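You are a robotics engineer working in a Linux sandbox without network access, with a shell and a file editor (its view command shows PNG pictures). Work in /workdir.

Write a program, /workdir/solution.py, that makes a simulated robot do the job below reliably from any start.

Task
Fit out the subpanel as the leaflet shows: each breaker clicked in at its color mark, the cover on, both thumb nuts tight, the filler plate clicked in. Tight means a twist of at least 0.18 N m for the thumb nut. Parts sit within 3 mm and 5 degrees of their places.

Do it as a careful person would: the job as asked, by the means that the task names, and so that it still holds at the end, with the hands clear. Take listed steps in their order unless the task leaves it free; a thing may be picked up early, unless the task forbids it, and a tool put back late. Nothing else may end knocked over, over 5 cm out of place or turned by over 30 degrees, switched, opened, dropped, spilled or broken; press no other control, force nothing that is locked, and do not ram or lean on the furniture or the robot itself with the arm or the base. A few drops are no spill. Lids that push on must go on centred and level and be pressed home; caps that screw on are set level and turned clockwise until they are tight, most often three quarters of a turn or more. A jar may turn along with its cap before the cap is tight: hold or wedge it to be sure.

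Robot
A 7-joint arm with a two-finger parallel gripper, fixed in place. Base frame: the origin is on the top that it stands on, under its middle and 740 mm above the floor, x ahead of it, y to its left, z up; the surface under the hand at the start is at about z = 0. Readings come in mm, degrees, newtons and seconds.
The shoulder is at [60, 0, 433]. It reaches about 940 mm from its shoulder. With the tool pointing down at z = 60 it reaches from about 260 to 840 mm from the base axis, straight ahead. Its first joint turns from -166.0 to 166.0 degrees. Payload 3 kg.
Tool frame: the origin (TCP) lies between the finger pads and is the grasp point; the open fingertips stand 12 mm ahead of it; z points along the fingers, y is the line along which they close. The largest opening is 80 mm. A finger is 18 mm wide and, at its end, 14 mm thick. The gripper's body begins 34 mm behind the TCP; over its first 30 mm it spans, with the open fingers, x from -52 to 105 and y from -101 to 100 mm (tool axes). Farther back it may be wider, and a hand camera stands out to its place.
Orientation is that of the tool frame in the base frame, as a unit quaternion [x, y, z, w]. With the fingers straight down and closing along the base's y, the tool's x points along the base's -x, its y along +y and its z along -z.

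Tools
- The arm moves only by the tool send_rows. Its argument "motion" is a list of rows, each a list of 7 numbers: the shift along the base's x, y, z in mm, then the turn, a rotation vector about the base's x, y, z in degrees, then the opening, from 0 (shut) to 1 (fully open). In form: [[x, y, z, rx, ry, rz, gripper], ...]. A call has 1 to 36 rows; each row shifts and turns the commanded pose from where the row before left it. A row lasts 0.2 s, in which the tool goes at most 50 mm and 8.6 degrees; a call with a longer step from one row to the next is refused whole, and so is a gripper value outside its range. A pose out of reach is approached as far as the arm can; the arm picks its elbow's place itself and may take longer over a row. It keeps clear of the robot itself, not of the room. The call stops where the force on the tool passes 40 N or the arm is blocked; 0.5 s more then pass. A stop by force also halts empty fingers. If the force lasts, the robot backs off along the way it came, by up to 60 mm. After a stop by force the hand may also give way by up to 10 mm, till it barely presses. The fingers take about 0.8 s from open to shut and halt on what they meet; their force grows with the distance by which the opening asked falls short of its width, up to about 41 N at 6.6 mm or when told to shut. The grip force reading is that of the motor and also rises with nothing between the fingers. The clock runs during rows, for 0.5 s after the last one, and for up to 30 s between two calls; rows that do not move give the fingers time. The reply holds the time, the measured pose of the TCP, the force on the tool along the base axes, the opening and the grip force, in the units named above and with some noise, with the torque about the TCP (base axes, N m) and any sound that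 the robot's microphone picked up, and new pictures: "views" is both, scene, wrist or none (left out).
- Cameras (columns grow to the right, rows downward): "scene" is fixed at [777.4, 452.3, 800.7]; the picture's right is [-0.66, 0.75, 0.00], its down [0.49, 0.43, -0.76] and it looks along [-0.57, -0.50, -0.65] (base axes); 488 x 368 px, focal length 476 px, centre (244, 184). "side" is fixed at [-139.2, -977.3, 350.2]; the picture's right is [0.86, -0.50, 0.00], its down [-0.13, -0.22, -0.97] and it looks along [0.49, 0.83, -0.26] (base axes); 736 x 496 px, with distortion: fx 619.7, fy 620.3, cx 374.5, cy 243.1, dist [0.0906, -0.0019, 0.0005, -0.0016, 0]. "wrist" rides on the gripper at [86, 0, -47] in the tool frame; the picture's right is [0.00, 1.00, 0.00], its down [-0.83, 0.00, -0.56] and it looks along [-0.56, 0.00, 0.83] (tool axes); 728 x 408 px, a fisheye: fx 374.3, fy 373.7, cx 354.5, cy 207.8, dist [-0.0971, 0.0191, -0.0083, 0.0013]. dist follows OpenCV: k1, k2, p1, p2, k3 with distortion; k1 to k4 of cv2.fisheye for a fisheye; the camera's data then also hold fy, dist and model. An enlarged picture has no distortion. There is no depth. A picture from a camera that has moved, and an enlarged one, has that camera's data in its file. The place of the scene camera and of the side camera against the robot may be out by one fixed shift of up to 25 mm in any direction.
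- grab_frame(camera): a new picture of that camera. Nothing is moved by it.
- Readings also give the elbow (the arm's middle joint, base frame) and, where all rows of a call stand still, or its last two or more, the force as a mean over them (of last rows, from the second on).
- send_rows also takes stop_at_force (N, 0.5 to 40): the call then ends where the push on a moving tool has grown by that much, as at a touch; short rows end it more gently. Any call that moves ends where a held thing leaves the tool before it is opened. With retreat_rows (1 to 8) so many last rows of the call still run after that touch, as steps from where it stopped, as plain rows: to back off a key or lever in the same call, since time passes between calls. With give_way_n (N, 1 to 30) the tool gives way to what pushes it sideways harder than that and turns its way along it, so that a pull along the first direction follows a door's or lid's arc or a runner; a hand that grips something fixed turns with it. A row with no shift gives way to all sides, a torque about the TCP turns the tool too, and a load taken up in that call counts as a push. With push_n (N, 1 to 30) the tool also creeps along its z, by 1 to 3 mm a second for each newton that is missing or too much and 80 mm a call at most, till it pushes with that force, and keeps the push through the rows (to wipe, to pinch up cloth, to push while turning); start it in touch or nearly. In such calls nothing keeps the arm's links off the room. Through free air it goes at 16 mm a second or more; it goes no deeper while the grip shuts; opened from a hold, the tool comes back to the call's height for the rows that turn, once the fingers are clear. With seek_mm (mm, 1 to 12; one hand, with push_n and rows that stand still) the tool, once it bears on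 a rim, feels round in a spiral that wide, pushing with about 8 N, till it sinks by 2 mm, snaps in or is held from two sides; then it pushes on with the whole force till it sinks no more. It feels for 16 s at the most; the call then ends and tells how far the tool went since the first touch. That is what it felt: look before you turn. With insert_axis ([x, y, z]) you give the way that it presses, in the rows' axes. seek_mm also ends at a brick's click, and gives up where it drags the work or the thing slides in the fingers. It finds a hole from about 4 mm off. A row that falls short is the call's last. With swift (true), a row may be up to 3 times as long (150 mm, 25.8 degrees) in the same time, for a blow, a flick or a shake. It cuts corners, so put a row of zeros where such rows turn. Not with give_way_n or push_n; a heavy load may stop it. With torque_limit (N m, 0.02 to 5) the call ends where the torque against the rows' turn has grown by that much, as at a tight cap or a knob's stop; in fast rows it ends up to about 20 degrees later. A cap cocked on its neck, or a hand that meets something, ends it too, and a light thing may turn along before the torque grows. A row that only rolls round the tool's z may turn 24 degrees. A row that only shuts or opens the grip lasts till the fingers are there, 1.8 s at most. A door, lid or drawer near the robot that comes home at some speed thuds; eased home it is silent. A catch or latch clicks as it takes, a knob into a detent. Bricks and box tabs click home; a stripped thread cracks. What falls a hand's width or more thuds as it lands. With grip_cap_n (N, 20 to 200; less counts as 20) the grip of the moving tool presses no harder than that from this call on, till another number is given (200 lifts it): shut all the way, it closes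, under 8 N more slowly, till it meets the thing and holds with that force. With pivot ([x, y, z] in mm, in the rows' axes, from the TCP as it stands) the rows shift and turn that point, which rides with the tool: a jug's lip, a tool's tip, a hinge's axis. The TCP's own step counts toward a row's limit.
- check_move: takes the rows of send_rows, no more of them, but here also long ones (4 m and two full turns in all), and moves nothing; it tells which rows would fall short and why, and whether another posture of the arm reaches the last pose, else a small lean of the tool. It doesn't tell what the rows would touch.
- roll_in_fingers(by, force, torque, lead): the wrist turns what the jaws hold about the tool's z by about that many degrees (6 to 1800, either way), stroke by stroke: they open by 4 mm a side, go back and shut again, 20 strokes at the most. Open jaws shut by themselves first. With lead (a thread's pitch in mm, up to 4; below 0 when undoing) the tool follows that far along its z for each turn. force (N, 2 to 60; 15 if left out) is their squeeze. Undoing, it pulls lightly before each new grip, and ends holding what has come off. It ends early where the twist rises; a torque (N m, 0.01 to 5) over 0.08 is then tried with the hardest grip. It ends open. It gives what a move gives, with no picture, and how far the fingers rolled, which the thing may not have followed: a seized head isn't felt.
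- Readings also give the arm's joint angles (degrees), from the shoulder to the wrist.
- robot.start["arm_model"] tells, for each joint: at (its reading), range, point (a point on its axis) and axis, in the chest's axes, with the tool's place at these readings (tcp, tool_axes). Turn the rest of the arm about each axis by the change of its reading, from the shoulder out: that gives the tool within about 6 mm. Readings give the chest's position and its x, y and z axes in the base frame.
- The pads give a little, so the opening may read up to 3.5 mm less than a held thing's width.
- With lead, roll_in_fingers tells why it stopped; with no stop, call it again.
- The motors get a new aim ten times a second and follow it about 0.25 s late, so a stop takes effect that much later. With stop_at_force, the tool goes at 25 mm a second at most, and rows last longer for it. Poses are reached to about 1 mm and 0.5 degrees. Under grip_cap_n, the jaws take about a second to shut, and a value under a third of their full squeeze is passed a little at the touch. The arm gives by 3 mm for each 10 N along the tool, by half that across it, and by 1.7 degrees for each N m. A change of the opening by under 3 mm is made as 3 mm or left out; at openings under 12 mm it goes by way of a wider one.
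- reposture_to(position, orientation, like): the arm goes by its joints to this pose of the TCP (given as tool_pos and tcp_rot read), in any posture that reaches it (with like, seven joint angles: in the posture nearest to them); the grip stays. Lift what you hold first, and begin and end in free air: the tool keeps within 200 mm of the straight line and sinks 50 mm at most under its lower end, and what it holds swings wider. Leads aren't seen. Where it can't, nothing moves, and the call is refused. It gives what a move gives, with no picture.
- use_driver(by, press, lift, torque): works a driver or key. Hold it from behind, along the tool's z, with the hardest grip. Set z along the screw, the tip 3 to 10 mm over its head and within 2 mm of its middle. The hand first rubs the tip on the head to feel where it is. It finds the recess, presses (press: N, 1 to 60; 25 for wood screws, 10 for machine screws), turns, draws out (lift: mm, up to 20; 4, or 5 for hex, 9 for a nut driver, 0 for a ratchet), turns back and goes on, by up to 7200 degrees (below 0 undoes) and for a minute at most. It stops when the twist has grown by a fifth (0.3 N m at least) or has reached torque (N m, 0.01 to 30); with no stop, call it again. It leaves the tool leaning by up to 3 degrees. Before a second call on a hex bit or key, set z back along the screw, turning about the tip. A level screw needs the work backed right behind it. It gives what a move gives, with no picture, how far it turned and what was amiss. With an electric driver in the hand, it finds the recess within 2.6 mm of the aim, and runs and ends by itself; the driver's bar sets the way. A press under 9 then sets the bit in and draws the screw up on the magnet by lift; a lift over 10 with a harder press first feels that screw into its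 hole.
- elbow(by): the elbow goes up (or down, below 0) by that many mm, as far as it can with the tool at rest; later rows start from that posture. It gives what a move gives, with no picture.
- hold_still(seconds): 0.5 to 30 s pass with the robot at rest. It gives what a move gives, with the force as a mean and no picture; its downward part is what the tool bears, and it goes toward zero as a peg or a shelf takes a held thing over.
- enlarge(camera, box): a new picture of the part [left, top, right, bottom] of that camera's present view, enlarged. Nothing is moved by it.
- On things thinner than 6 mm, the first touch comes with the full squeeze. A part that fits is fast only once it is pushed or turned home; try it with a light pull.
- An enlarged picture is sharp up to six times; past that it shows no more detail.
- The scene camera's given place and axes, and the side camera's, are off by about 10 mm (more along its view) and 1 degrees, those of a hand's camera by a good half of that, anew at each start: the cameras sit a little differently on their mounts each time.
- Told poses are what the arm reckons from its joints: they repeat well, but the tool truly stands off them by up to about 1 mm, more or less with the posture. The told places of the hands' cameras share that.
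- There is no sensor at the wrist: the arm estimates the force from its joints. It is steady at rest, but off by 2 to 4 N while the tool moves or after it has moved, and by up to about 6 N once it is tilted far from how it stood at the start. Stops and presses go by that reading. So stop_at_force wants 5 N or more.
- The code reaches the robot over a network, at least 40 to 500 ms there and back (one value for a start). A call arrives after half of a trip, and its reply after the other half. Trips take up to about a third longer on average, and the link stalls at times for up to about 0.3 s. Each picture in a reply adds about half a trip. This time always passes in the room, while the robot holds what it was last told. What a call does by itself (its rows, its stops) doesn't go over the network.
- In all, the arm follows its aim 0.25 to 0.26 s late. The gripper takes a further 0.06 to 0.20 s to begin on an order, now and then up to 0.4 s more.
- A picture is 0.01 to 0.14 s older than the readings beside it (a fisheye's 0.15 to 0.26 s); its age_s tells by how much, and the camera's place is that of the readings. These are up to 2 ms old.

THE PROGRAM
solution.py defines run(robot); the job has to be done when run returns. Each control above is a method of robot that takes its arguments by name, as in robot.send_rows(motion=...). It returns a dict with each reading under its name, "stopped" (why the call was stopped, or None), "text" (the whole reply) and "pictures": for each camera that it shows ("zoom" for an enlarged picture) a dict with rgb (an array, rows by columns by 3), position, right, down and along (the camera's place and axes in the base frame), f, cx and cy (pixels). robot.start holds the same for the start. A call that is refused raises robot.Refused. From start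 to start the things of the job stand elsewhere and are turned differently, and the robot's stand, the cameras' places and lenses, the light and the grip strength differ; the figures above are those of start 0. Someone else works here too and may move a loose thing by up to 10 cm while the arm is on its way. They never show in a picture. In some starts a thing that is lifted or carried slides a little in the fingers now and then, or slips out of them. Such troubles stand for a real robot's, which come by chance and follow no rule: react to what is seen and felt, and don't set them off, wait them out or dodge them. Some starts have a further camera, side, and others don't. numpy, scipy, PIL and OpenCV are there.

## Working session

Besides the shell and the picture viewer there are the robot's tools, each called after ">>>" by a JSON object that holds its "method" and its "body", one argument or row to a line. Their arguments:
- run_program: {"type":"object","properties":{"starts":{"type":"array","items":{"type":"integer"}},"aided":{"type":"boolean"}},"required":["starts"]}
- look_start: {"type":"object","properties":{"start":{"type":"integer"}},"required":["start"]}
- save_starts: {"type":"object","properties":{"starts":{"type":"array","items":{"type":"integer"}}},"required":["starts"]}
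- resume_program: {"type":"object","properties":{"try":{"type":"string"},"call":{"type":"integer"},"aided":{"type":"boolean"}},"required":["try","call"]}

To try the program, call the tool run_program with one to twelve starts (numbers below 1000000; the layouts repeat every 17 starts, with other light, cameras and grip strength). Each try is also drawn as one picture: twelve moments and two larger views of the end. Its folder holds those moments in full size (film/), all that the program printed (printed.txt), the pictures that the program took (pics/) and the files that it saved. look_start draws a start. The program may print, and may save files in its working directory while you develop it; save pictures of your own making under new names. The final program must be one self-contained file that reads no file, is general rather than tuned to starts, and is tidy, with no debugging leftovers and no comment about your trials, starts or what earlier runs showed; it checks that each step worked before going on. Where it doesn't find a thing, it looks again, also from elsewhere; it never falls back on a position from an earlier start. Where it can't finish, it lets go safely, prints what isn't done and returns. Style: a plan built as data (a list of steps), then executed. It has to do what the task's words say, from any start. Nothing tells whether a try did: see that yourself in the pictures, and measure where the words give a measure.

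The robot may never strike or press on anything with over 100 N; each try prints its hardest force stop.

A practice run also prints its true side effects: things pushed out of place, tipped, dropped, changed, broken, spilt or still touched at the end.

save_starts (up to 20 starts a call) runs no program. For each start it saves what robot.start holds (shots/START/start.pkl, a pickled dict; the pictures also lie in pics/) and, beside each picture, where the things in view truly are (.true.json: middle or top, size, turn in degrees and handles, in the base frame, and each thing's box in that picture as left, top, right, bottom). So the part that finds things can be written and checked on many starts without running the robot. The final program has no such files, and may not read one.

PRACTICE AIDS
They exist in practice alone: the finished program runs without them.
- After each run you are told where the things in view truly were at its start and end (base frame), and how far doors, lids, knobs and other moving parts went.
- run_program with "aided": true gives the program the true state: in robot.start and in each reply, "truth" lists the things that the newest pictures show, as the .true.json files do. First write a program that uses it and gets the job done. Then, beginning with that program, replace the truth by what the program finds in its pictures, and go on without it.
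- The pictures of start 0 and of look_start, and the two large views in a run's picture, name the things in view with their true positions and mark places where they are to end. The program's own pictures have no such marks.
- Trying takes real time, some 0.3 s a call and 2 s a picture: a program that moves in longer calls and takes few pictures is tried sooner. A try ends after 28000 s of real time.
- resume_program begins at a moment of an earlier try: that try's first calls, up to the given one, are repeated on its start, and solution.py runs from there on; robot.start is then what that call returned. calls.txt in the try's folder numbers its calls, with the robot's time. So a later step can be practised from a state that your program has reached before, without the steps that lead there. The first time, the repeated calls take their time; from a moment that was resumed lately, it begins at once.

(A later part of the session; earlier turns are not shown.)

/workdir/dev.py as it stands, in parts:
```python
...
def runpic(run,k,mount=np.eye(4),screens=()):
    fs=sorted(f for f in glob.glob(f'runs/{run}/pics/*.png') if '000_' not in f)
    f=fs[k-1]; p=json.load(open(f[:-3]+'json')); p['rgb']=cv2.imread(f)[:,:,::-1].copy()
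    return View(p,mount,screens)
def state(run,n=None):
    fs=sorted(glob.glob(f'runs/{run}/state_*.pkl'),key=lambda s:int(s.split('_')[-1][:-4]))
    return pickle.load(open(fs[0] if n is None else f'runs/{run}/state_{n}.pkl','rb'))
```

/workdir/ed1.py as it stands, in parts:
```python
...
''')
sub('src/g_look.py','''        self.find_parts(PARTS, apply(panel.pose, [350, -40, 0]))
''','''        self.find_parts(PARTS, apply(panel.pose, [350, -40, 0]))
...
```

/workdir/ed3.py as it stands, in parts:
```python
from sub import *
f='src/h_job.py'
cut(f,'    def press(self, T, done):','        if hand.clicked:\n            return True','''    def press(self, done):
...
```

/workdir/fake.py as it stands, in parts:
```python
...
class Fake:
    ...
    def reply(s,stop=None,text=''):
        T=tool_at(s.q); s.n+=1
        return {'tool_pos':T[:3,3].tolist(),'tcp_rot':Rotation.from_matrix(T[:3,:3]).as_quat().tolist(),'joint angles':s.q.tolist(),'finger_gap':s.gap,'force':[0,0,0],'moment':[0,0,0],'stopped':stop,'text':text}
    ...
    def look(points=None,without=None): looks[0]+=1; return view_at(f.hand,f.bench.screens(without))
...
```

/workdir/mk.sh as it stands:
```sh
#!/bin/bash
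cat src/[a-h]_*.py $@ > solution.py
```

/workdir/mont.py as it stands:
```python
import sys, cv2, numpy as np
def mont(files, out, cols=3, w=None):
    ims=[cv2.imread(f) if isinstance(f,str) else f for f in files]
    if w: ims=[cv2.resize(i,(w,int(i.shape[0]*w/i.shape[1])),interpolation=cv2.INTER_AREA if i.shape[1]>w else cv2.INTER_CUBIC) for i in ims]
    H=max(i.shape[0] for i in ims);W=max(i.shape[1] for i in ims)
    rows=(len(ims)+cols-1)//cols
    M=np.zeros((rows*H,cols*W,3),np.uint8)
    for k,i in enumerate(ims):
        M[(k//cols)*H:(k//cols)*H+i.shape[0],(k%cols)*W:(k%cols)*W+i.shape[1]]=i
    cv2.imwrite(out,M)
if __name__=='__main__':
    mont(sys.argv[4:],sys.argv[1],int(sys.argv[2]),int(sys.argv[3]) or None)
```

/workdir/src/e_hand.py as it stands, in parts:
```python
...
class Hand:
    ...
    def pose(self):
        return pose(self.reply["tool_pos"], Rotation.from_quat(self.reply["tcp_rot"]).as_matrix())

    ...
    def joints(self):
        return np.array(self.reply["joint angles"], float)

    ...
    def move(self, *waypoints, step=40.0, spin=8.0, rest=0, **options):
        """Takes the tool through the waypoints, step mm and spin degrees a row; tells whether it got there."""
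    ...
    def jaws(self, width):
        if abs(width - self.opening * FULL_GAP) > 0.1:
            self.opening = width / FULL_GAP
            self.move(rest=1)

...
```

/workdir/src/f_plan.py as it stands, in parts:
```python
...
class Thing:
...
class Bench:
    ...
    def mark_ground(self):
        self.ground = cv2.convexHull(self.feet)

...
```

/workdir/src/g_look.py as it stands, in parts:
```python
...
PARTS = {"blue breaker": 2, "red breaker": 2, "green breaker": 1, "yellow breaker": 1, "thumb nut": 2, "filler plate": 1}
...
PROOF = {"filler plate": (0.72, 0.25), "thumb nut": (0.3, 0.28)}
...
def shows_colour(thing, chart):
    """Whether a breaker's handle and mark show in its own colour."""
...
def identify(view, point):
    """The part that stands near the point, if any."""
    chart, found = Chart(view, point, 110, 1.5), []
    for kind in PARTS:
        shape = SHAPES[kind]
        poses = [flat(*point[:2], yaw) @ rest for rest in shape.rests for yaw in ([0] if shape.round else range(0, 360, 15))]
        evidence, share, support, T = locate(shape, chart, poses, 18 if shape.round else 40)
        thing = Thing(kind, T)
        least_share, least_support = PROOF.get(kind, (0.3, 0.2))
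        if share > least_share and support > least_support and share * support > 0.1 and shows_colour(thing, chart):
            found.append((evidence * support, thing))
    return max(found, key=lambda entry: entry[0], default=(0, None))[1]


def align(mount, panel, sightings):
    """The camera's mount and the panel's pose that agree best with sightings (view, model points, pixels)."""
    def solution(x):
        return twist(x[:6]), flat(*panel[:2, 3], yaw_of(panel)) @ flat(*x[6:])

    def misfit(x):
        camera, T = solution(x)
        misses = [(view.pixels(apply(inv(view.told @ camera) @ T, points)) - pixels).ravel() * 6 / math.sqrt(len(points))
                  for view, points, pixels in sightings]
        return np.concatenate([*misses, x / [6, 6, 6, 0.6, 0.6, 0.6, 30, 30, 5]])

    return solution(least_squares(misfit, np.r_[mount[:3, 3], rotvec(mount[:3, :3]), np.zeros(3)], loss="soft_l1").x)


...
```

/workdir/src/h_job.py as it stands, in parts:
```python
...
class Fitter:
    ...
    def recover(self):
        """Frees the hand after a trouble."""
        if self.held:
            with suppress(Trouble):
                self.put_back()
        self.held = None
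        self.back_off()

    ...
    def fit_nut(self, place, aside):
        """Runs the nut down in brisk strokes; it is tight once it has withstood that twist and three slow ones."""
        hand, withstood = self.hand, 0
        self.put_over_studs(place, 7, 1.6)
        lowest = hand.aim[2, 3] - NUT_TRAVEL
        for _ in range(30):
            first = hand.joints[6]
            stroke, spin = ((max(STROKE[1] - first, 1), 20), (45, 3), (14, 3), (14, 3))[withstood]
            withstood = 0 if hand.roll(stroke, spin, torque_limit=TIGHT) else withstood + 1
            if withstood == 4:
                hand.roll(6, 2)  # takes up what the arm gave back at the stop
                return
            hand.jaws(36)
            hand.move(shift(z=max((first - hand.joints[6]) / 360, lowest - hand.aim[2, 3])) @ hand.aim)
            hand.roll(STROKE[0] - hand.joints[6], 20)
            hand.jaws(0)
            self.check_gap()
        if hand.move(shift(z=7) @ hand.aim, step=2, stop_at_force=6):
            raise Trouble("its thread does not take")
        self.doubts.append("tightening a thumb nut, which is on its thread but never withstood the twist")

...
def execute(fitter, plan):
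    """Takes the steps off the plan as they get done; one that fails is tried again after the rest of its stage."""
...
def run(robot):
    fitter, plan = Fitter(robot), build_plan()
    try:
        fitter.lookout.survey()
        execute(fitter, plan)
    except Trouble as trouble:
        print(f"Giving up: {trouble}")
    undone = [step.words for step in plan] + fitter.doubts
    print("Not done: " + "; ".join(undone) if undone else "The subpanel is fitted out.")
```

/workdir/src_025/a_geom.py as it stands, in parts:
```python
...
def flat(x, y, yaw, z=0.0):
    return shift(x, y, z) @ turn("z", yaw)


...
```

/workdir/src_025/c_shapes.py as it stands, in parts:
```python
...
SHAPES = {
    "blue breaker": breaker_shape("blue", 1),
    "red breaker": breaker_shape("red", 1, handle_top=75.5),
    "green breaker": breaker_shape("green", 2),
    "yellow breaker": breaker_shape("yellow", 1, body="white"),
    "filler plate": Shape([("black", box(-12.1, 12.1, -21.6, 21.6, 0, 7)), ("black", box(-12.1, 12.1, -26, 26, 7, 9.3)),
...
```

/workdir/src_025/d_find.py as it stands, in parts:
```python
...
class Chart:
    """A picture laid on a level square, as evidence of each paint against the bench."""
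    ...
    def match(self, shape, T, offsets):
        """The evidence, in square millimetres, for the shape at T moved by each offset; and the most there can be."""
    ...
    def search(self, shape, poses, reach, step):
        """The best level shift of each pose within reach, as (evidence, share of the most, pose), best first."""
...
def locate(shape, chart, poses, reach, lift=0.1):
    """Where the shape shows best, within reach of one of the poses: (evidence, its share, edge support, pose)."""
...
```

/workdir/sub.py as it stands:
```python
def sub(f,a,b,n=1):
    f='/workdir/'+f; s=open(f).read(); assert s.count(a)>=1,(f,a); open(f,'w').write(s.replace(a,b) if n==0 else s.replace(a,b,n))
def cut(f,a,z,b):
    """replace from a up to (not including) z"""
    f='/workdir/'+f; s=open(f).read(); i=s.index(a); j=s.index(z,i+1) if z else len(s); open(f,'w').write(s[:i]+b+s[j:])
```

View /workdir/idt.png

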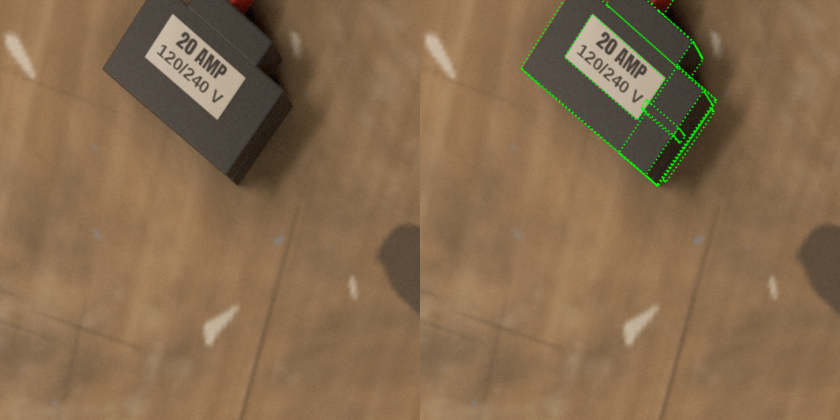

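```bash
cd /workdir && cat > idall.py <<'E'
import re,os
exec(open('dev.py').read())
for d in sys.argv[1:]:
    run=d.split('/')[-1]
    try: st=state(run)
    except Exception: continue
    known=[Thing(k,T) for k,T,_ in st['things'] if k not in PARTS]
    for l in open(d+'/log.txt'):
        if 'LEG' in l: break
        m=re.search(r"p(\d+)\] identify \[(.*?)\] (None|\('(.*?)')",l)
        if not m: continue
        point=np.r_[np.array(m.group(2).split(),float),12]
        v=runpic(run,int(m.group(1)),st['mount'],[(t.pose,t.shape.boxes) for t in known])
        chart=Chart(v,point,110,1.5); found=[]
        for kind in PARTS:
            shape=SHAPES[kind]
            poses=[flat(*point[:2],yaw)@rest for rest in shape.rests for yaw in ([0] if shape.round else range(0,360,15))]
            e,sh,su,T=locate(shape,chart,poses,18 if shape.round else 40)
            a,b=PROOF.get(kind,(.3,.2))
            if sh>a and su>b and sh*su>.1: found.append((e*su,kind,shows_colour(Thing(kind,T),chart),T))
        ok=[x for x in found if x[2]]
        if ok:
            best=max(ok,key=lambda x:x[0]); top=max(found,key=lambda x:x[0]); known.append(Thing(best[1],best[3]))
            print(run,m.group(1),m.group(4),'|',best[1],round(best[0]),top[1],'ratio',round(best[0]/top[0],2),flush=True)
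E
(OMP_NUM_THREADS=1 python3 idall.py runs/024_* > id1.txt 2>&1 &); OMP_NUM_THREADS=1 timeout 560 python3 idall.py runs/025_* > id2.txt 2>&1; sleep 5; wc -l id1.txt id2.txt; cat id1.txt id2.txt | awk '$NF<0.92'
```

```text
   90 id1.txt
  109 id2.txt
  199 total
025_start3025 13 filler plate | filler plate 301 red breaker ratio 0.18
```

```bash
cd /workdir && cat > ed4.py <<'E'
from sub import *
f='src/g_look.py'
cut(f,'        thing = Thing(kind, T)\n        least_share','def align(','''        least_share, least_support = PROOF.get(kind, (0.3, 0.2))
        if share > least_share and support > least_support and share * support > 0.1:
            found.append((evidence * support, Thing(kind, T)))
    found.sort(key=lambda entry: -entry[0])
    return next((thing for score, thing in found if score > 0.65 * found[0][0] and shows_colour(thing, chart)), None)


''')
E
python3 ed4.py; sed -n '/^def identify/,/^def align/p' src/g_look.py; cat src/d_find.py | sed -n 1,169p
```

```text
def identify(view, point):
    """The part that stands near the point, if any."""
    chart, found = Chart(view, point, 110, 1.5), []
    for kind in PARTS:
        shape = SHAPES[kind]
        poses = [flat(*point[:2], yaw) @ rest for rest in shape.rests for yaw in ([0] if shape.round else range(0, 360, 15))]
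        evidence, share, support, T = locate(shape, chart, poses, 18 if shape.round else 40)
        least_share, least_support = PROOF.get(kind, (0.3, 0.2))
        if share > least_share and support > least_support and share * support > 0.1:
            found.append((evidence * support, Thing(kind, T)))
    found.sort(key=lambda entry: -entry[0])
    return next((thing for score, thing in found if score > 0.65 * found[0][0] and shows_colour(thing, chart)), None)


def align(mount, panel, sightings):


# --------------------------------------------------------------------------
# Finding a shape in pictures: by its colours first, then by its edges
# --------------------------------------------------------------------------

# How each paint looks against the bench: log brightness, log red over green and log green over blue,
# each with its spread. A paint that looks otherwise in deep shade or in a glint has a second line.
LOOKS = (
    ("bench", (-0.15, -0.02, -0.02), (0.50, 0.07, 0.08)),
    ("black", (-0.70, -0.20, -0.32), (0.55, 0.08, 0.08)),
    ("black", (-1.50, -0.05, -0.10), (0.40, 0.15, 0.18)),
    ("paper", (0.00, -0.19, -0.28), (0.60, 0.08, 0.10)),
    ("grey", (-0.10, -0.28, -0.42), (0.55, 0.09, 0.10)),
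    ("white", (0.50, -0.20, -0.28), (0.35, 0.07, 0.07)),
    ("blue", (-0.20, -0.68, -0.85), (0.60, 0.25, 0.22)),
    ("blue", (0.20, -0.40, -0.62), (0.50, 0.09, 0.10)),
    ("red", (-0.60, 0.80, -0.20), (0.60, 0.30, 0.20)),
    ("red", (0.10, 0.25, -0.26), (0.50, 0.15, 0.08)),
    ("green", (0.10, -0.85, 0.25), (0.60, 0.30, 0.30)),
    ("green", (0.30, -0.48, -0.05), (0.50, 0.10, 0.12)),
    ("yellow", (0.30, -0.03, 1.10), (0.55, 0.12, 0.50)),
    ("brass", (-0.20, 0.05, 0.62), (0.65, 0.15, 0.30)),
    ("brass", (0.65, -0.25, 0.40), (0.35, 0.15, 0.35)),
    ("hole", (-2.10, 0.40, 0.30), (0.70, 0.50, 0.50)),
)
PAINTS = list(dict.fromkeys(paint for paint, _, _ in LOOKS))
WORTH = dict.fromkeys((*COLOURS, "hole"), 4)


class Chart:
    """A picture laid on a level square, as evidence of each paint against the bench."""

    def __init__(self, view, centre, half, cell, floor=0.0):
        self.view, self.cell, self.floor = view, cell, floor
        ticks = np.arange(-half, half, cell)
        self.grid = np.stack(np.meshgrid(centre[0] + ticks, centre[1] + ticks, floor, indexing="ij"), -1)[:, :, 0]
        pixels = view.project(self.grid)
        self.seen = view.shows(pixels) & ~view.hides(self.grid)
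        blur = 0.4 * cell * view.focal[0] / (view.eye[2] - floor)
        picture = cv2.GaussianBlur(view.rgb.astype(np.float32), (0, 0), max(blur, 0.5))
        level = np.log(cv2.remap(picture, pixels.astype(np.float32), None, cv2.INTER_LINEAR) + 4)
        tones = np.dstack([level[..., 1], level[..., 0] - level[..., 1], level[..., 1] - level[..., 2]])
        warmth = tones[..., 1] + tones[..., 2]
        tones -= np.median(tones[self.seen & (warmth >= np.median(warmth[self.seen]))], axis=0)
        bench = (self.seen & (np.abs(tones[..., 1:]).max(-1) < 0.12)).astype(np.float32)
        tones[..., 0] -= self.blurred(tones[..., 0] * bench, 70) / (self.blurred(bench, 70) + 0.02)
        self.tones = tones
        odds = np.full((len(PAINTS), *warmth.shape), 0.02, np.float32)
        for paint, mean, spread in LOOKS:
            odds[PAINTS.index(paint)] += np.exp(-0.5 * (((tones - mean) / spread) ** 2).sum(-1))
        self.evidence = self.seen * np.clip(np.log(odds / (odds[0] ** 0.6 * odds.max(0) ** 0.4)) / 2, -1, 1)

    def blurred(self, layer, millimetres):
        small = max(1, int(millimetres / self.cell / 4))
        coarse = cv2.resize(layer, None, fx=1 / small, fy=1 / small, interpolation=cv2.INTER_AREA)
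        return cv2.resize(cv2.GaussianBlur(coarse, (0, 0), millimetres / self.cell / small), layer.shape[::-1])

    def cells(self, points):
        """Where points show on the chart, and how many cells they move per millimetre."""
        eye = self.view.eye
        gain = (eye[2] - self.floor) / np.maximum(eye[2] - points[:, 2:], 1)
        return (eye[:2] + (points[:, :2] - eye[:2]) * gain - self.grid[0, 0, :2]) / self.cell, gain / self.cell

    def match(self, shape, T, offsets):
        """The evidence, in square millimetres, for the shape at T moved by each offset; and the most there can be."""
        eye = apply(inv(T), self.view.eye)
        area = (shape.normals * unit(eye - shape.spots)).sum(1)
        facing = np.flatnonzero(area > 0)
        facing = facing[~rays_blocked(eye, shape.spots[facing], shape.boxes)]
        lit = 0.65 + 0.35 * unit(shape.normals[facing]) @ T[2, :3]
        weights = area[facing] * lit * [WORTH.get(paint, 1) for paint in shape.paints[facing]]
        layers = np.array([PAINTS.index(paint) for paint in shape.paints[facing]])
        at, gain = self.cells(apply(T, shape.spots[facing]))
        size = len(self.grid)
        rows, columns = (np.clip(at[:, k] + 0.5 + np.outer(offsets[:, k], gain), 0, size - 1).astype(int) for k in (0, 1))
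        return self.evidence.ravel()[(layers * size + rows) * size + columns] @ weights, weights.sum() + 1e-6

    def search(self, shape, poses, reach, step):
        """The best level shift of each pose within reach, as (evidence, share of the most, pose), best first."""
        ticks = np.arange(-(reach // step), reach // step + 1) * step
        offsets = np.stack(np.meshgrid(ticks, ticks), -1).reshape(-1, 2)
        offsets = offsets[np.hypot(*offsets.T) <= reach + step / 2]
        found = []
        for T in poses:
            scores, most = self.match(shape, T, offsets)
            found.append((scores.max(), scores.max() / most, shift(*offsets[scores.argmax()]) @ T))
        return sorted(found, key=lambda entry: -entry[0])


def edge_points(shape, spacing):
    lengths = np.linalg.norm(shape.edges[:, 1] - shape.edges[:, 0], axis=1)
    counts = np.maximum(1, (lengths / spacing).astype(int))
    first, second = np.repeat(shape.edges, counts, axis=0).transpose(1, 0, 2)
    share = np.concatenate([(np.arange(n) + 0.5) / n for n in counts])[:, None]
    return first + share * (second - first), unit(second - first)


def edge_peaks(view, pixels, normals, scales, reach):
    """Across each point of an outline: how far off the picture's edges lie, in mm, and how clear they are."""
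    ticks = np.linspace(-1.5 * reach, 1.5 * reach, 61)
    across = pixels[:, None] + normals[:, None] * (ticks * scales[:, None])[..., None]
    step, along = normals[:, None], (normals[:, ::-1] * [1, -1] * scales[:, None])[:, None]
    slope = sum(view.sample(across + k * along + step) - view.sample(across + k * along - step) for k in (-0.6, 0, 0.6))
    slope = np.linalg.norm(slope / 3, axis=-1) / np.sqrt(view.sample(across).mean(-1) / 100 + 0.1)
    before, middle, after = slope[:, :-2], slope[:, 1:-1], slope[:, 2:]
    peak = (middle > before) & (middle >= after)
    nudge = 0.5 * (before - after) / np.where(peak, before - 2 * middle + after, -np.inf)
    return ticks[1:-1] + nudge * (ticks[1] - ticks[0]), peak * middle ** 2 / (middle ** 2 + 25 ** 2)


def refine(shape, view, T, spread, reaches, axes=np.eye(3)):
    """The pose near T that lays the shape's edges on the picture's, and the share of them that show.

    spread is the error to expect along and about the axes; reaches say how far to look, round by round."""
    points, directions = edge_points(shape, max(1.5, np.ptp(shape.bounds, axis=0).max() / 70))
    pivot = pose(apply(T, shape.middle), axes)
    numbers, prior = np.zeros(6), 1 / np.square(spread, dtype=float)

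    def placed(x):
        return pivot @ twist(x) @ inv(pivot) @ T

    for reach in reaches:
        now = placed(numbers)
        world = apply(now, points)
        clear = (view.shows(view.project(world), 8) & ((world - view.eye) @ view.camera[:3, 2] > 10)
                 & ~view.hides(world) & ~rays_blocked(apply(inv(now), view.eye), points, shape.boxes))
        if clear.sum() < 12:
            return T, 0.0
        pixels, scales = view.project(world[clear]), 1 / view.grain(world[clear])
        normals = unit(view.project(apply(now, (points + 0.1 * directions)[clear])) - pixels)[:, ::-1] * [1, -1]
        slopes = np.stack([((view.project(apply(placed(numbers + 0.01 * row), points[clear])) - pixels) * normals).sum(1)
                           for row in np.eye(6)], 1) / scales[:, None] / 0.01
        offsets, clarity = edge_peaks(view, pixels, normals, scales, reach)
        change = np.zeros(6)
        for width in np.geomspace(0.6 * reach, 0.25 * reach, 8):
            pull = clarity * np.exp(-0.5 * ((offsets - (slopes @ change)[:, None]) / width) ** 2)
            total = pull.sum(1)
            wanted, trust = (pull * offsets).sum(1) / (total + 1e-9), total / (total + 0.3)
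            weighed = slopes.T * trust / (0.25 + 0.4 * reach) ** 2
            change = np.linalg.solve(weighed @ slopes + np.diag(prior), weighed @ wanted - prior * numbers)
        numbers = numbers + change
    return placed(numbers), trust.mean()


def distinct(found, count, distance, angle):
    """The first entries, each ending in a pose, that differ from those before them."""
    kept = []
    for entry in found:
        if all((np.array(apart(entry[-1], other[-1])) > (distance, angle)).any() for other in kept):
            kept.append(entry)
        if len(kept) == count:
            break
    return kept


def locate(shape, chart, poses, reach, lift=0.1):
    """Where the shape shows best, within reach of one of the poses: (evidence, its share, edge support, pose)."""
    step = max(3.0, np.ptp(shape.bounds, axis=0).max() / 14)
    results, leeway = [], 0.01 if shape.round else 7.5
    for _, _, T in distinct(chart.search(shape, poses, reach, step)[:60], 4, 2 * step, 25):
        middle = pose(apply(T, shape.middle))
        turned = [middle @ turn("z", angle) @ inv(middle) @ T for angle in np.linspace(-leeway, leeway, 7)]
        T = chart.search(shape, turned, step, step / 4)[0][2]
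        finest = max(0.7, 0.6 * chart.view.grain(middle[:3, 3]))
        T, support = refine(shape, chart.view, T, [step, step, lift, 0.1, 0.1, leeway / 2], np.geomspace(0.6 * step + 1, finest, 3))
        evidence, most = chart.match(shape, T, np.zeros((1, 2)))
        results.append((evidence[0], evidence[0] / most, support, T))
    return max(results, key=lambda result: result[0] * result[2])
```

```bash
cd /workdir && cat > nuts.py <<'E'
import sys,re
import numpy as np
for d in sys.argv[1:]:
    calls={}
    for l in open(d+'/moves.txt'):
        m=re.match(r"\s*#(\d+) \S+ send_rows \d+ \[(.*?)\] (\{.*?\}) -> \[(.*?)\]",l)
        if m: calls[int(m.group(1))]=(np.array(m.group(2).split(),float),m.group(3),np.array(m.group(4).split(','),float))
    stops={}; spans=[]; a=None
    for l in open(d+'/log.txt'):
        m=re.match(r"\[(\d+) .*?\] (.*)",l)
        if not m: continue
        n,t=int(m.group(1)),m.group(2)
        if t.startswith('roll'): stops[n]=(int(t.split()[2]),int(t.split()[4]))
        if t.startswith('LEG') and 'nut final' in t: a=n
        if t.startswith('STEP') and 'nut' in t: spans.append((a,n))
    out=[]
    for a,b in spans:
        ks=[k for k in range(a,b) if k in calls and 'torque' in calls[k][1]]
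        turned=[stops[k][1] if k in stops else -calls[k][0][5] for k in ks]
        out.append(f'{sum(turned):5.0f} n{len(ks):2d} z{calls[ks[0]][2][2]:.1f}>{calls[ks[-1]][2][2]:.1f} '+' '.join(f'{t:.0f}'+('*' if k in stops else '') for k,t in list(zip(ks,turned))[-6:]))
    print(d[-4:],' | '.join(f'{o:55s}' for o in out))
E
python3 nuts.py runs/025_*
```

```text
2007  2167 n17 z116.4>113.2 169 170 38* 6* 1* 0*             |  2122 n15 z115.5>111.4 188 188 110* 7* 1* 3*           
2011  2176 n15 z116.1>109.7 199 200 165* 16* 13* 5*          |  2170 n15 z116.4>110.5 199 199 138* 23* 1* 1*          
2016  2119 n17 z115.4>111.2 45 227 130* 6* 4* 1*             |  2097 n19 z115.9>111.2 32* 45 112* 4* 1* 1*            
3011  2137 n17 z117.1>112.8 45 212 120* 1* 2* 11*            |  2198 n16 z116.5>112.1 190 190 16* 0* 7* 8*            
3013  2153 n16 z118.3>112.4 182 181 126* 0* 0* 5*            |  2218 n14 z115.8>110.5 223 224 184* 8* 2* 13*          
3015  2096 n18 z116.0>111.0 189 189 22* 0* 11* 1*            |  2099 n15 z116.4>111.2 198 198 54* 3* 2* 7*            
3020  2191 n16 z115.1>111.6 193 194 13* 29* 2* 4*            |  2168 n15 z116.5>111.4 199 199 152* 4* 2* 2*           
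3021  2126 n25 z116.0>112.4 5* 14 28* 1* 2* 2*               |  2116 n21 z115.7>111.6 44* 45 14* 1* -1* 0*            
3022  2225 n16 z116.0>111.4 201 201 20* 24* 1* 1*            |  2108 n18 z115.6>109.7 224 199 145* 0* 0* 0*           
3023  2193 n17 z115.6>110.0 25* 14 2* 16* 6* 2*              |  2168 n16 z116.0>110.6 179 181 63* 1* 0* 0*            
3024  2213 n19 z117.8>113.0 5* 14 18* 19* 1* 1*              |  2300 n24 z116.3>110.3 20* 45 0* 24* 0* 0*             
3025 
```

```bash
cd /workdir && cat > exp_nut.py <<'E'
f.bench.things=[Thing(*t) for t in st['things']]; f.bench.feet=st['firm']; f.bench.mark_ground(); f.hand.mount=st['mount']; f.hand.opening=st['opening']; f.lookout.look()
hand.catches=6
def mz(n=8):
    m=[]
    for _ in range(n):
        hand.move(rest=1); m.append(hand.reply['moment'][2])
    return f'{np.mean(m):.3f}+-{np.std(m):.3f}'
def yaw():
    hand.look([]); c=[t for t in robot.truth if 'nut' in t['name']]
    return min(c,key=lambda t:np.linalg.norm(np.array(t['centre'])-hand.pose[:3,3]))['yaw'] if c else None
plain_roll=hand.roll
def roll(d,s,**k):
    r=plain_roll(d,s,**k)
    if (k and not r) or d==6: print('   after',round(d),s,'j7',hand.joints[6],'nut',yaw(),'mz',mz())
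    return r
hand.roll=roll
plain=Fitter.fit_nut
def fit_nut(self,place,aside):
    plain(self,place,aside)
    hand.jaws(36); print('   open j7',hand.joints[6],'nut',yaw(),'mz',mz())
    hand.jaws(0); print('   shut j7',hand.joints[6],'nut',yaw(),'mz',mz())
    for k in range(6):
        plain_roll(3,1.5); print('   twist j7',hand.joints[6],'nut',yaw(),'mz',mz(),hand.gap)
    hand.jaws(36); print('   open j7',hand.joints[6],'nut',yaw(),'mz',mz())
_PLAN[:]=[s for s in _PLAN if s.stage in(2,3)]
for s in _PLAN:
    if s.stage==3: s.fasten=fit_nut
execute(f,_PLAN)
E
echo '{"state":"/workdir/runs/025_start3021/state_398.pkl","exp":"/workdir/exp_nut.py"}' > opt.json; ./mk.sh wrap.py
```

```text
(no output)
```

>>> {"method": "resume_program", "body": {
  "try": "025_start3021",
  "call": 398,
  "aided": true
}}

```text
start 3021: the program ran to its end; ended at 1634 s after 584 calls; force stops 0; side effects: none; picture: runs/029_start3021/film.png
truly, at the start (base frame, mm): subpanel cover middle [239.0, 274.0, 13.0], turned -99.0 degrees; fifteen-amp breaker middle [273.0, -258.0, 12.0], turned 133.0 degrees; twenty-amp breaker middle [138.0, -326.0, 12.0], turned 85.0 degrees; double breaker middle [385.0, -246.0, 25.0], turned -131.0 degrees; twenty-amp breaker middle [384.0, -365.0, 12.0], turned -71.0 degrees; fifteen-amp breaker middle [458.0, -452.0, 37.0], turned -99.0 degrees; ground fault breaker middle [277.0, -464.0, 12.0], turned -140.0 degrees; thumb nut middle [116.0, -591.0, 8.0], turned -11.0 degrees; thumb nut middle [274.0, -562.0, 8.0], turned 108.0 degrees; filler plate middle [367.0, -508.0, 13.0], turned 127.0 degrees
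truly, at the end (base frame, mm): subpanel cover middle [311.0, -50.0, 105.0], turned -90.0 degrees; fifteen-amp breaker middle [280.0, -88.0, 78.0], turned -91.0 degrees; twenty-amp breaker middle [280.0, -62.0, 79.0], turned -91.0 degrees; double breaker middle [280.0, -25.0, 77.0], turned -91.0 degrees; twenty-amp breaker middle [280.0, 14.0, 78.0], turned -91.0 degrees; fifteen-amp breaker middle [280.0, 39.0, 77.0], turned -90.0 degrees; ground fault breaker middle [280.0, -113.0, 77.0], turned -90.0 degrees; thumb nut middle [372.0, 55.0, 103.0], turned -128.0 degrees; thumb nut middle [372.0, -155.0, 103.0], turned -2.0 degrees; filler plate middle [367.0, -508.0, 13.0], turned 127.0 degrees; subpanel leaflet middle [595.0, 19.0, 133.0], turned -87.0 degrees
```

```bash
cd /workdir && grep -e '^   after' -e '^   open' -e '^   shut' -e '^   twist' -e heard -e STEP runs/029_start3021/log.txt | cut -c1-110
```

```text
[421 t859 p3] STEP the cover True real 112
   after 46 20 j7 42.7 nut -135.0 mz 0.201+-0.008
   after 45 3 j7 -80.8 nut -150.0 mz 0.226+-0.005
   after 177 20 j7 -31.1 nut -131.0 mz 0.095+-0.019
   after 181 20 j7 -35.9 nut -113.0 mz 0.089+-0.027
   after 45 3 j7 -136.0 nut -113.0 mz -0.003+-0.141
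   after 14 3 j7 -154.1 nut -118.0 mz 0.282+-0.108
   after 14 3 j7 -157.1 nut -119.0 mz 0.059+-0.099
   after 6 2 j7 -150.7 nut -122.0 mz 0.405+-0.108
   open j7 -152.1 nut -123.0 mz 0.230+-0.005
   shut j7 -151.9 nut -123.0 mz 0.418+-0.097
   twist j7 -148.2 nut -124.0 mz 0.439+-0.053 24.4
   twist j7 -147.2 nut -126.0 mz 0.410+-0.070 24.6
   twist j7 -142.8 nut -128.0 mz 0.419+-0.035 24.8
   twist j7 -140.2 nut -128.0 mz 0.431+-0.073 24.9
   twist j7 -138.1 nut -129.0 mz 0.431+-0.030 25.1
   twist j7 -134.3 nut -129.0 mz 0.321+-0.050 25.1
   open j7 -134.0 nut -129.0 mz 0.290+-0.000
[696 t1245 p22] STEP the left thumb nut True real 1487
   after 175 20 j7 -40.8 nut 89.0 mz 0.076+-0.005
   after 176 20 j7 -88.4 nut -1.0 mz 0.193+-0.035
   after 45 3 j7 -138.2 nut -2.0 mz 0.241+-0.092
   after 229 20 j7 -156.6 nut -2.0 mz 0.230+-0.088
   after 45 3 j7 -159.4 nut -2.0 mz 0.244+-0.062
   after 14 3 j7 -159.9 nut -2.0 mz 0.295+-0.092
   after 14 3 j7 -159.5 nut -3.0 mz 0.456+-0.123
   after 6 2 j7 -154.7 nut -3.0 mz 0.172+-0.030
   open j7 -154.4 nut -3.0 mz 0.230+-0.000
   shut j7 -154.4 nut -3.0 mz 0.275+-0.136
   twist j7 -151.9 nut -3.0 mz 0.297+-0.113 25.1
   twist j7 -149.1 nut -3.0 mz 0.309+-0.075 25.1
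   twist j7 -146.3 nut -3.0 mz -0.049+-0.097 24.8
   twist j7 -143.5 nut -2.0 mz -0.095+-0.072 24.4
   twist j7 -141.0 nut -1.0 mz 0.120+-0.121 24.4
   twist j7 -138.4 nut -2.0 mz 0.325+-0.084 24.4
   open j7 -137.5 nut -2.0 mz 0.121+-0.003
[982 t1634 p41] STEP the right thumb nut True real 2993
```

```bash
cd /workdir && cat > ed5.py <<'E'
from sub import *
f='src/h_job.py'
sub(f,'''                hand.roll(6, 2)  # takes up what the arm gave back at the stop
''','''                hand.roll(30, 3)  # finger tight: as far as the pads can take it
''')
sub(f,'''        """Frees the hand after a trouble."""''','''        """Frees the hand and draws it back."""''')
sub(f,'''        print(f"Giving up: {trouble}")
''','''        print(f"Giving up: {trouble}")
    with suppress(Trouble):
        fitter.recover()
''')
E
python3 ed5.py; cat src/a_geom.py src/b_arm.py
```

```text
import math
from collections import Counter
from collections.abc import Callable
from contextlib import suppress
from dataclasses import dataclass
from functools import cache, cached_property
from itertools import chain, islice, product

import cv2
import numpy as np
from scipy.optimize import least_squares
from scipy.sparse.csgraph import dijkstra
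from scipy.spatial.transform import Rotation

# --------------------------------------------------------------------------
# Poses: 4x4 matrices, millimetres and degrees
# --------------------------------------------------------------------------

UP = np.array([0.0, 0.0, 1.0])


def pose(position=(0, 0, 0), turn=None):
    out = np.eye(4)
    out[:3, 3] = position
    if turn is not None:
        out[:3, :3] = turn
    return out


def shift(x=0.0, y=0.0, z=0.0):
    return pose((x, y, z))


def twist(vector):
    """The pose of a shift (first three numbers) and a rotation vector (last three)."""
    return pose(vector[:3], cv2.Rodrigues(np.radians(np.asarray(vector[3:6], float)))[0])


def turn(axis, degrees):
    vector = np.zeros(6)
    vector[3 + "xyz".index(axis)] = degrees
    return twist(vector)


def flat(x, y, yaw, z=0.0):
    return shift(x, y, z) @ turn("z", yaw)


def inv(T):
    return pose(-T[:3, :3].T @ T[:3, 3], T[:3, :3].T)


def apply(T, points):
    return np.asarray(points, float) @ T[:3, :3].T + T[:3, 3]


def rotvec(matrix):
    return Rotation.from_matrix(matrix).as_rotvec(degrees=True)


def apart(A, B):
    """Distance and angle between two poses."""
    return np.linalg.norm(A[:3, 3] - B[:3, 3]), np.linalg.norm(rotvec(A[:3, :3] @ B[:3, :3].T))


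def between(A, B, share):
    spin = twist(np.r_[0, 0, 0, share * rotvec(B[:3, :3] @ A[:3, :3].T)])
    return pose(A[:3, 3] + share * (B[:3, 3] - A[:3, 3]), spin[:3, :3] @ A[:3, :3])


def yaw_of(T):
    return math.degrees(math.atan2(T[1, 0], T[0, 0]))


def unit(v):
    v = np.asarray(v, float)
    return v / np.maximum(np.linalg.norm(v, axis=-1, keepdims=True), 1e-12)


def square_up(matrix):
    u, _, vt = np.linalg.svd(matrix)
    return u @ vt


def box(x0, x1, y0, y1, z0, z1):
    return np.array([[x0, y0, z0], [x1, y1, z1]], float)


def corners(b):
    return np.array([[b[i, 0], b[j, 1], b[k, 2]] for i in (0, 1) for j in (0, 1) for k in (0, 1)])


def rays_blocked(eye, points, boxes, slack=0.35):
    """Whether the line of sight from eye to each point passes through one of the boxes."""
    blocked = np.zeros(len(points), bool)
    ray = points - eye
    ray = np.where(np.abs(ray) < 1e-9, 1e-9, ray)
    for lo, hi in boxes:
        trim = np.minimum(slack, (hi - lo) / 3)
        a, b = (lo + trim - eye) / ray, (hi - trim - eye) / ray
        enter, leave = np.minimum(a, b).max(1), np.maximum(a, b).min(1)
        blocked |= (enter < leave) & (enter < 1) & (leave > 0)
    return blocked


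# --------------------------------------------------------------------------
# The arm: kinematics and clearance
# --------------------------------------------------------------------------

SHOULDER = np.array([60.0, 0.0, 433.0])
UPPER_ARM = np.array([82.5, 0.0, 316.0])
FOREARM = np.array([-82.5, 0.0, 384.0])
WRIST = np.array([-88.0, 0.0, 207.0])
# The elbow is kept short of straight, and the wrist from folding back on the forearm.
JOINT_RANGE = np.array([[-164, 164], [-99, 99], [-164, 164], [33, 173.5],
                        [-164, 164], [-33, 125], [-209, 119]], float)
TOOL_DOWN = pose(turn=np.diag([-1.0, 1.0, -1.0]))
FINGERTIP = 12.0
FULL_GAP = 80.0

# Balls round the links: (frame, x, y, z, radius), the frames as in link_frames.
LINK_BALLS = np.array([
    (0, 0, 60, 0, 64), (0, 0, -60, 0, 64),
    (1, 0, 0, 110, 64), (1, 0, 0, 190, 64), (1, 35, 0, 265, 64),
    (2, 0, 52, 0, 60), (2, 0, -52, 0, 60), (2, -55, 0, 65, 60),
    (2, -82.5, 0, 130, 60), (2, -82.5, 0, 175, 56),
    (3, 0, 55, -165, 42), (3, 0, 80, -115, 36), (3, 0, 85, -62, 40),
    (3, 0, 75, 0, 53), (3, 0, 15, 0, 53),
    (4, -45, 0, 0, 56), (4, -88, 0, -38, 52), (4, -88, 0, 15, 52), (4, -88, 0, 70, 50)])
UPPER_BALLS, LOWER_BALLS = slice(0, 4), slice(9, None)
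TRUNK_BALLS = np.array([(60, 0, z, 67) for z in (125, 170, 215, 260, 305, 350, 395)]
                       + [(-20, 0, 130, 80)], float)


def about_z(angle):
    c, s, o = np.cos(angle), np.sin(angle), np.zeros_like(angle)
    return np.stack([c, -s, o, s, c, o, o, o, o + 1], -1).reshape(*np.shape(angle), 3, 3)


def about_y(angle):
    c, s, o = np.cos(angle), np.sin(angle), np.zeros_like(angle)
    return np.stack([c, o, s, o, o + 1, o, -s, o, c], -1).reshape(*np.shape(angle), 3, 3)


def link_frames(joints):
    """Frames of the turret, upper arm, forearm, both wrist links and the tool."""
    a = np.radians(np.asarray(joints, float))
    z, y = about_z(a), about_y(a)
    out = np.zeros((*a.shape[:-1], 6, 4, 4))
    R, p = out[..., :3, :3], out[..., :3, 3]
    out[..., 3, 3] = 1
    R[..., 0, :, :] = z[..., 0, :, :]
    R[..., 1, :, :] = z[..., 0, :, :] @ y[..., 1, :, :] @ z[..., 2, :, :]
    for k, spin in ((2, y), (3, z), (4, y), (5, z)):
        R[..., k, :, :] = R[..., k - 1, :, :] @ spin[..., k + 1, :, :]
    p[..., 0, :] = p[..., 1, :] = SHOULDER
    p[..., 2, :] = SHOULDER + R[..., 1, :, :] @ UPPER_ARM
    p[..., 3, :] = p[..., 4, :] = p[..., 2, :] + R[..., 2, :, :] @ FOREARM
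    p[..., 5, :] = p[..., 4, :] + R[..., 4, :, :] @ WRIST
    return out


def tool_at(joints):
    return link_frames(joints)[..., 5, :, :]


def joint_slack(joints):
    return np.minimum(joints - JOINT_RANGE[:, 0], JOINT_RANGE[:, 1] - joints).min(-1)


def postures(T, step=5.0):
    """The postures that put the tool at T, in closed form for a sweep of the last joint."""
    roll = np.arange(JOINT_RANGE[6, 0] + 1, JOINT_RANGE[6, 1], step)
    wrist = T[:3, :3] @ about_z(-np.radians(roll))
    span = T[:3, 3] - wrist @ WRIST - SHOULDER
    upper, lower = np.linalg.norm(UPPER_ARM), np.linalg.norm(FOREARM)
    cosine = ((span ** 2).sum(1) - upper ** 2 - lower ** 2) / (2 * upper * lower)
    a4 = (np.arccos(np.clip(cosine, -1, 1)) + math.atan2(UPPER_ARM[0], UPPER_ARM[2])
          - math.atan2(FOREARM[0], FOREARM[2]))
    in_forearm = UPPER_ARM @ about_y(a4) + FOREARM
    in_wrist = np.einsum("nji,nj->ni", wrist, span)
    ratio = in_forearm[:, 2] / np.hypot(in_wrist[:, 0], in_wrist[:, 2])
    solvable = (np.abs(cosine) < 1) & (np.abs(ratio) < 1)
    found = []
    for bend in (1, -1):
        a6 = bend * np.arccos(np.clip(ratio, -1, 1)) - np.arctan2(in_wrist[:, 0], in_wrist[:, 2])
        between_links = np.einsum("nij,nj->ni", about_y(a6), in_wrist)
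        a5 = np.arctan2(0, in_forearm[:, 0]) - np.arctan2(between_links[:, 1], between_links[:, 0])
        arm = wrist @ about_y(-a6) @ about_z(-a5) @ about_y(-a4)
        for lean in (1, -1):
            a1 = np.arctan2(lean * arm[:, 1, 2], lean * arm[:, 0, 2])
            a2 = lean * np.arccos(np.clip(arm[:, 2, 2], -1, 1))
            a3 = np.arctan2(lean * arm[:, 2, 1], -lean * arm[:, 2, 0])
            angles = (np.degrees(np.stack([a1, a2, a3, a4, a5, a6], 1)) + 180) % 360 - 180
            found.append(np.c_[angles, roll][solvable])
    found = np.concatenate(found)
    return found[joint_slack(found) > 0]


def jacobian(frames):
    """Metres and radians of the tool per radian of each joint."""
    link, axis = [0, 0, 1, 2, 3, 4, 5], [2, 1, 2, 1, 2, 1, 2]
    axes = np.stack([frames[..., k, :3, a] for k, a in zip(link, axis)], -2)
    origins = frames[..., :3, 3]
    lever = origins[..., 5:, :] - origins[..., link, :]
    return np.swapaxes(np.concatenate([np.cross(axes, lever) / 1000, axes], -1), -1, -2)


def fill_in(waypoints, length=20.0, angle=6.0):
    """Tool poses in short steps along the straight lines between the waypoints."""
    poses = [waypoints[0]]
    for A, B in zip(waypoints, waypoints[1:]):
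        distance, swing = apart(A, B)
        count = int(max(distance / length, swing / angle)) + 1
        poses += [between(A, B, k / count) for k in range(1, count + 1)]
    return np.array(poses)


def follow(starts, poses):
    """For each start from which the arm can take the tool through the poses, the postures passed.

    The arm takes the least joint motion that does each step, and does without a joint that is at its end."""
    joints = np.array(starts, float).reshape(-1, 7)
    passed, alive = np.zeros((len(joints), len(poses), 7)), np.arange(len(joints))
    for k, aim in enumerate(poses):
        before, free = joints, np.ones(joints.shape, bool)
        for attempt in range(4):
            frames = link_frames(joints)
            spin = aim[:3, :3] @ np.swapaxes(frames[:, 5, :3, :3], 1, 2)
            error = np.c_[(aim[:3, 3] - frames[:, 5, :3, 3]) / 1000,
                          (spin - np.swapaxes(spin, 1, 2))[:, [2, 0, 1], [1, 2, 0]] / 2]
            close = np.abs(error).max(1) < 0.003
            if attempt and close.all():
                break
            J = jacobian(frames) * free[:, None]
            Jt = np.swapaxes(J, 1, 2)
            wanted = joints + np.degrees(Jt @ np.linalg.solve(J @ Jt + 1e-6 * np.eye(6), error[..., None]))[..., 0]
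            joints = np.clip(wanted, *JOINT_RANGE.T)
            free &= joints == wanted
        good = close & (np.abs(joints - before).max(1) < 25)
        joints, alive = joints[good], alive[good]
        if not len(alive):
            break
        passed[alive, k] = joints
    return passed[alive]


def control(joints):
    """How far a posture is from a singular one."""
    return np.linalg.svd(jacobian(link_frames(joints)), compute_uv=False)[..., -1]


def awkwardness(joints):
    """A posture's cost: joints near their stops, a low elbow, a twisted arm, poor control."""
    slack = np.minimum(joints - JOINT_RANGE[:, 0], JOINT_RANGE[:, 1] - joints)
    elbow = link_frames(joints)[..., 2, 2, 3]
    return ((np.maximum(0, 16 - slack) ** 2).sum(-1) / 8 + (760 - elbow) / 12
            + np.abs(joints[..., 2]) / 8 + np.abs(joints[..., 4]) / 25
            + np.maximum(0, 0.1 - control(joints)) * 300)


class Solids:
    """A set of oriented boxes."""

    def __init__(self, *placed):
        """Each argument is a pose and a list of boxes in its frame."""
        pairs = [(T, b) for T, boxes in placed for b in boxes]
        self.frames = np.array([T @ pose(b.mean(0)) for T, b in pairs]).reshape(-1, 4, 4)
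        self.halves = np.array([(b[1] - b[0]) / 2 for _, b in pairs]).reshape(-1, 3)

    def __add__(self, other):
        out = Solids()
        out.frames = np.concatenate([self.frames, other.frames])
        out.halves = np.concatenate([self.halves, other.halves])
        return out

    def moved(self, T):
        out = Solids()
        out.frames, out.halves = T @ self.frames, self.halves
        return out

    def point_gap(self, points):
        """Distance from each point to the nearest box."""
        local = np.einsum("mji,...mj->...mi", self.frames[:, :3, :3],
                          points[..., None, :] - self.frames[:, :3, 3])
        outside = np.maximum(np.abs(local) - self.halves, 0)
        return np.linalg.norm(outside, axis=-1).min(-1, initial=1e3)

    def lowest(self, poses):
        """Height of the lowest corner with the set at each pose."""
        placed = poses[:, None] @ self.frames
        drop = (np.abs(placed[..., 2, :3]) * self.halves).sum(-1)
        return (placed[..., 2, 3] - drop).min(1, initial=1e3)

    def gap(self, poses, other):
        """A lower bound of the distance to another set with this one at each pose."""
        placed = poses[:, None] @ self.frames
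        far = np.einsum("mji,nkmj->nkmi", other.frames[:, :3, :3],
                        placed[:, :, None, :3, 3] - other.frames[:, :3, 3])
        gaps = (np.linalg.norm(np.maximum(np.abs(far) - other.halves, 0), axis=-1)
                - np.linalg.norm(self.halves, axis=1)[:, None])
        n, k, m = np.nonzero(gaps < 45)
        if len(n):
            mine = np.swapaxes(placed[n, k, :3, :3], 1, 2)
            theirs = np.swapaxes(other.frames[m, :3, :3], 1, 2)
            crossed = np.cross(mine[:, :, None], theirs[:, None] + 1e-6).reshape(-1, 9, 3)
            axes = np.concatenate([mine, theirs, unit(crossed)], 1)
            offset = placed[n, k, :3, 3] - other.frames[m, :3, 3]
            reach = (np.abs(axes @ np.swapaxes(mine, 1, 2)) @ self.halves[k, :, None]
                     + np.abs(axes @ np.swapaxes(theirs, 1, 2)) @ other.halves[m, :, None])
            separation = (np.abs(axes @ offset[:, :, None]) - reach).max((1, 2))
            gaps[n, k, m] = np.where(separation > 0, np.maximum(separation, gaps[n, k, m]), separation)
        return gaps.min((1, 2), initial=1e3)


def finger_boxes(gap):
    half = gap / 2
    one = [box(-9, 9, half, half + 14, -6, FINGERTIP), box(-10, 10, half + 5, half + 20, -16, -6),
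           box(-11, 11, half + 5, half + 27, -34, -16)]
    return one + [np.sort(b * [1, -1, 1], axis=0) for b in one]


PALM_BOXES = [box(-22, 22, -101, 101, -62, -34), box(-32, 32, -103, 103, -100, -62),
              box(-53, -20, -18, 18, -83, -40)]
PALM = Solids((np.eye(4), PALM_BOXES + [box(25, 85, -6, 6, -100, -62), box(-42, 42, -97, 0, -152, -105)]),
              (shift(95, 0, -60) @ turn("y", -34), [box(-15, 15, -17, 17, -15, 15)]))
STAND_BOXES = [box(-210, 152, -132, 220, 68, 101), box(-115, 115, -115, 115, 0, 68), box(-210, -130, 135, 215, 100, 1500)]
STAND = Solids((np.eye(4), STAND_BOXES))
TRUNK_BOX = box(-100, 130, -70, 70, 100, 400)


def fingers(gap):
    return Solids((np.eye(4), finger_boxes(gap)))


def arm_clearance(joints, hand, room):
    """For each posture, how far the links keep from the table, the room and the arm itself.

    hand is what rides on the tool; it is checked against the arm alone."""
    frames = link_frames(joints)
    on = frames[:, LINK_BALLS[:, 0].astype(int)]
    centres = np.einsum("nkij,kj->nki", on[..., :3, :3], LINK_BALLS[:, 1:4]) + on[..., :3, 3]
    radii = LINK_BALLS[:, 4]
    outside = (np.minimum(room.point_gap(centres), centres[..., 2]) - radii).min(1)
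    trunk = np.broadcast_to(TRUNK_BALLS[:, :3], (len(joints), len(TRUNK_BALLS), 3))
    body = np.concatenate([trunk, centres[:, UPPER_BALLS]], 1)
    body_radii = np.r_[TRUNK_BALLS[:, 3], radii[UPPER_BALLS]]
    links = (np.linalg.norm(centres[:, LOWER_BALLS, None] - body[:, None], axis=-1)
             - radii[LOWER_BALLS, None] - body_radii).min((1, 2))
    tool = frames[:, 5]
    in_tool = np.einsum("nji,nkj->nki", tool[:, :3, :3], body - tool[:, None, :3, 3])
    return np.minimum(np.minimum(outside, links), (hand.point_gap(in_tool) - body_radii).min(1))


def hand_clearance(poses, hand, room):
    return np.minimum(hand.gap(poses, room), hand.lowest(poses))


def find_route(start, goal, hand, room):
    """Postures between which the arm can swing by its joints, clear of the room; none if there is no way."""
    ends = np.array([start, goal], float)
    tools = tool_at(ends)
    hand_room = min(25.0, hand_clearance(tools, hand, room).min() - 2)
    arm_room = min(25.0, arm_clearance(ends, hand, room).min() - 3)
    slopes = tools[:, 2, :3]
    leeway = 40 + math.degrees(math.acos(np.clip(slopes[0] @ slopes[1], -1, 1))) / 2
    chance = np.random.default_rng(0)

    def tests(spare):
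        return (lambda q: joint_slack(q) > min(9 * spare, joint_slack(ends).min()) - 0.01,
                lambda q: tool_at(q)[:, 2, :3] @ unit(slopes.sum(0)) > math.cos(math.radians(leeway)),
                lambda q: hand_clearance(tool_at(q), hand, room) > hand_room + 15 * spare,
                lambda q: arm_clearance(q, hand, room) > arm_room + 10 * spare)

    def free(a, b):
        path = np.linspace(a, b, int(np.abs(a - b).max() / 2.5) + 3)[1:-1]
        return all(test(path).all() for test in tests(0))

    def scatter(count, spread):
        q = ends[0] + np.clip(chance.uniform(-0.3, 1.3, (count * 25, 1)), 0, 1) * (ends[1] - ends[0])
        untwist = q[:, 2] * np.clip(chance.uniform(-0.5, 1.6, len(q)), 0, 1.3)
        q += np.outer(untwist, [1, 0, -1, 0, 0, 0, 0])
        q += chance.normal(0, spread, q.shape) * [8, 10, 5, 10, 12, 14, 8]
        for test in tests(1):
            q = q[test(q)][:count * 12]
        return list(q[:count])

    nodes, verdicts = list(ends), {}
    for count, spread in ((0, 0), (1, 0), (40, 1), (60, 1.5), (80, 3), (120, 2)):
        if count == 1:
            nodes += [path[-1] for q, T in zip(ends, tools) for dz in (50, 130)
                      for path in follow(q, fill_in([T, shift(z=dz) @ T]))]
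        elif count:
            leeway += 8
            nodes += scatter(count, spread)
        points = np.array(nodes)
        costs = np.linalg.norm((points[:, None] - points) * [1.5, 2, 1, 2, 1, 1.5, 0.7], axis=-1) + 50
        for (i, j), good in verdicts.items():
            costs[i, j] = costs[j, i] = costs[i, j] if good else np.inf
        for _ in range(500):
            length, before = dijkstra(costs, indices=0, return_predecessors=True)
            if not np.isfinite(length[1]):
                break
            route = [1]
            while route[0]:
                route.insert(0, before[route[0]])
            for i, j in list(zip(route, route[1:]))[::-1]:
                if (i, j) not in verdicts:
                    verdicts[i, j] = verdicts[j, i] = free(nodes[i], nodes[j])
                if not verdicts[i, j]:
                    costs[i, j] = costs[j, i] = np.inf
                    break
            else:
                return [nodes[i] for i in route[1:]]
    return []
```

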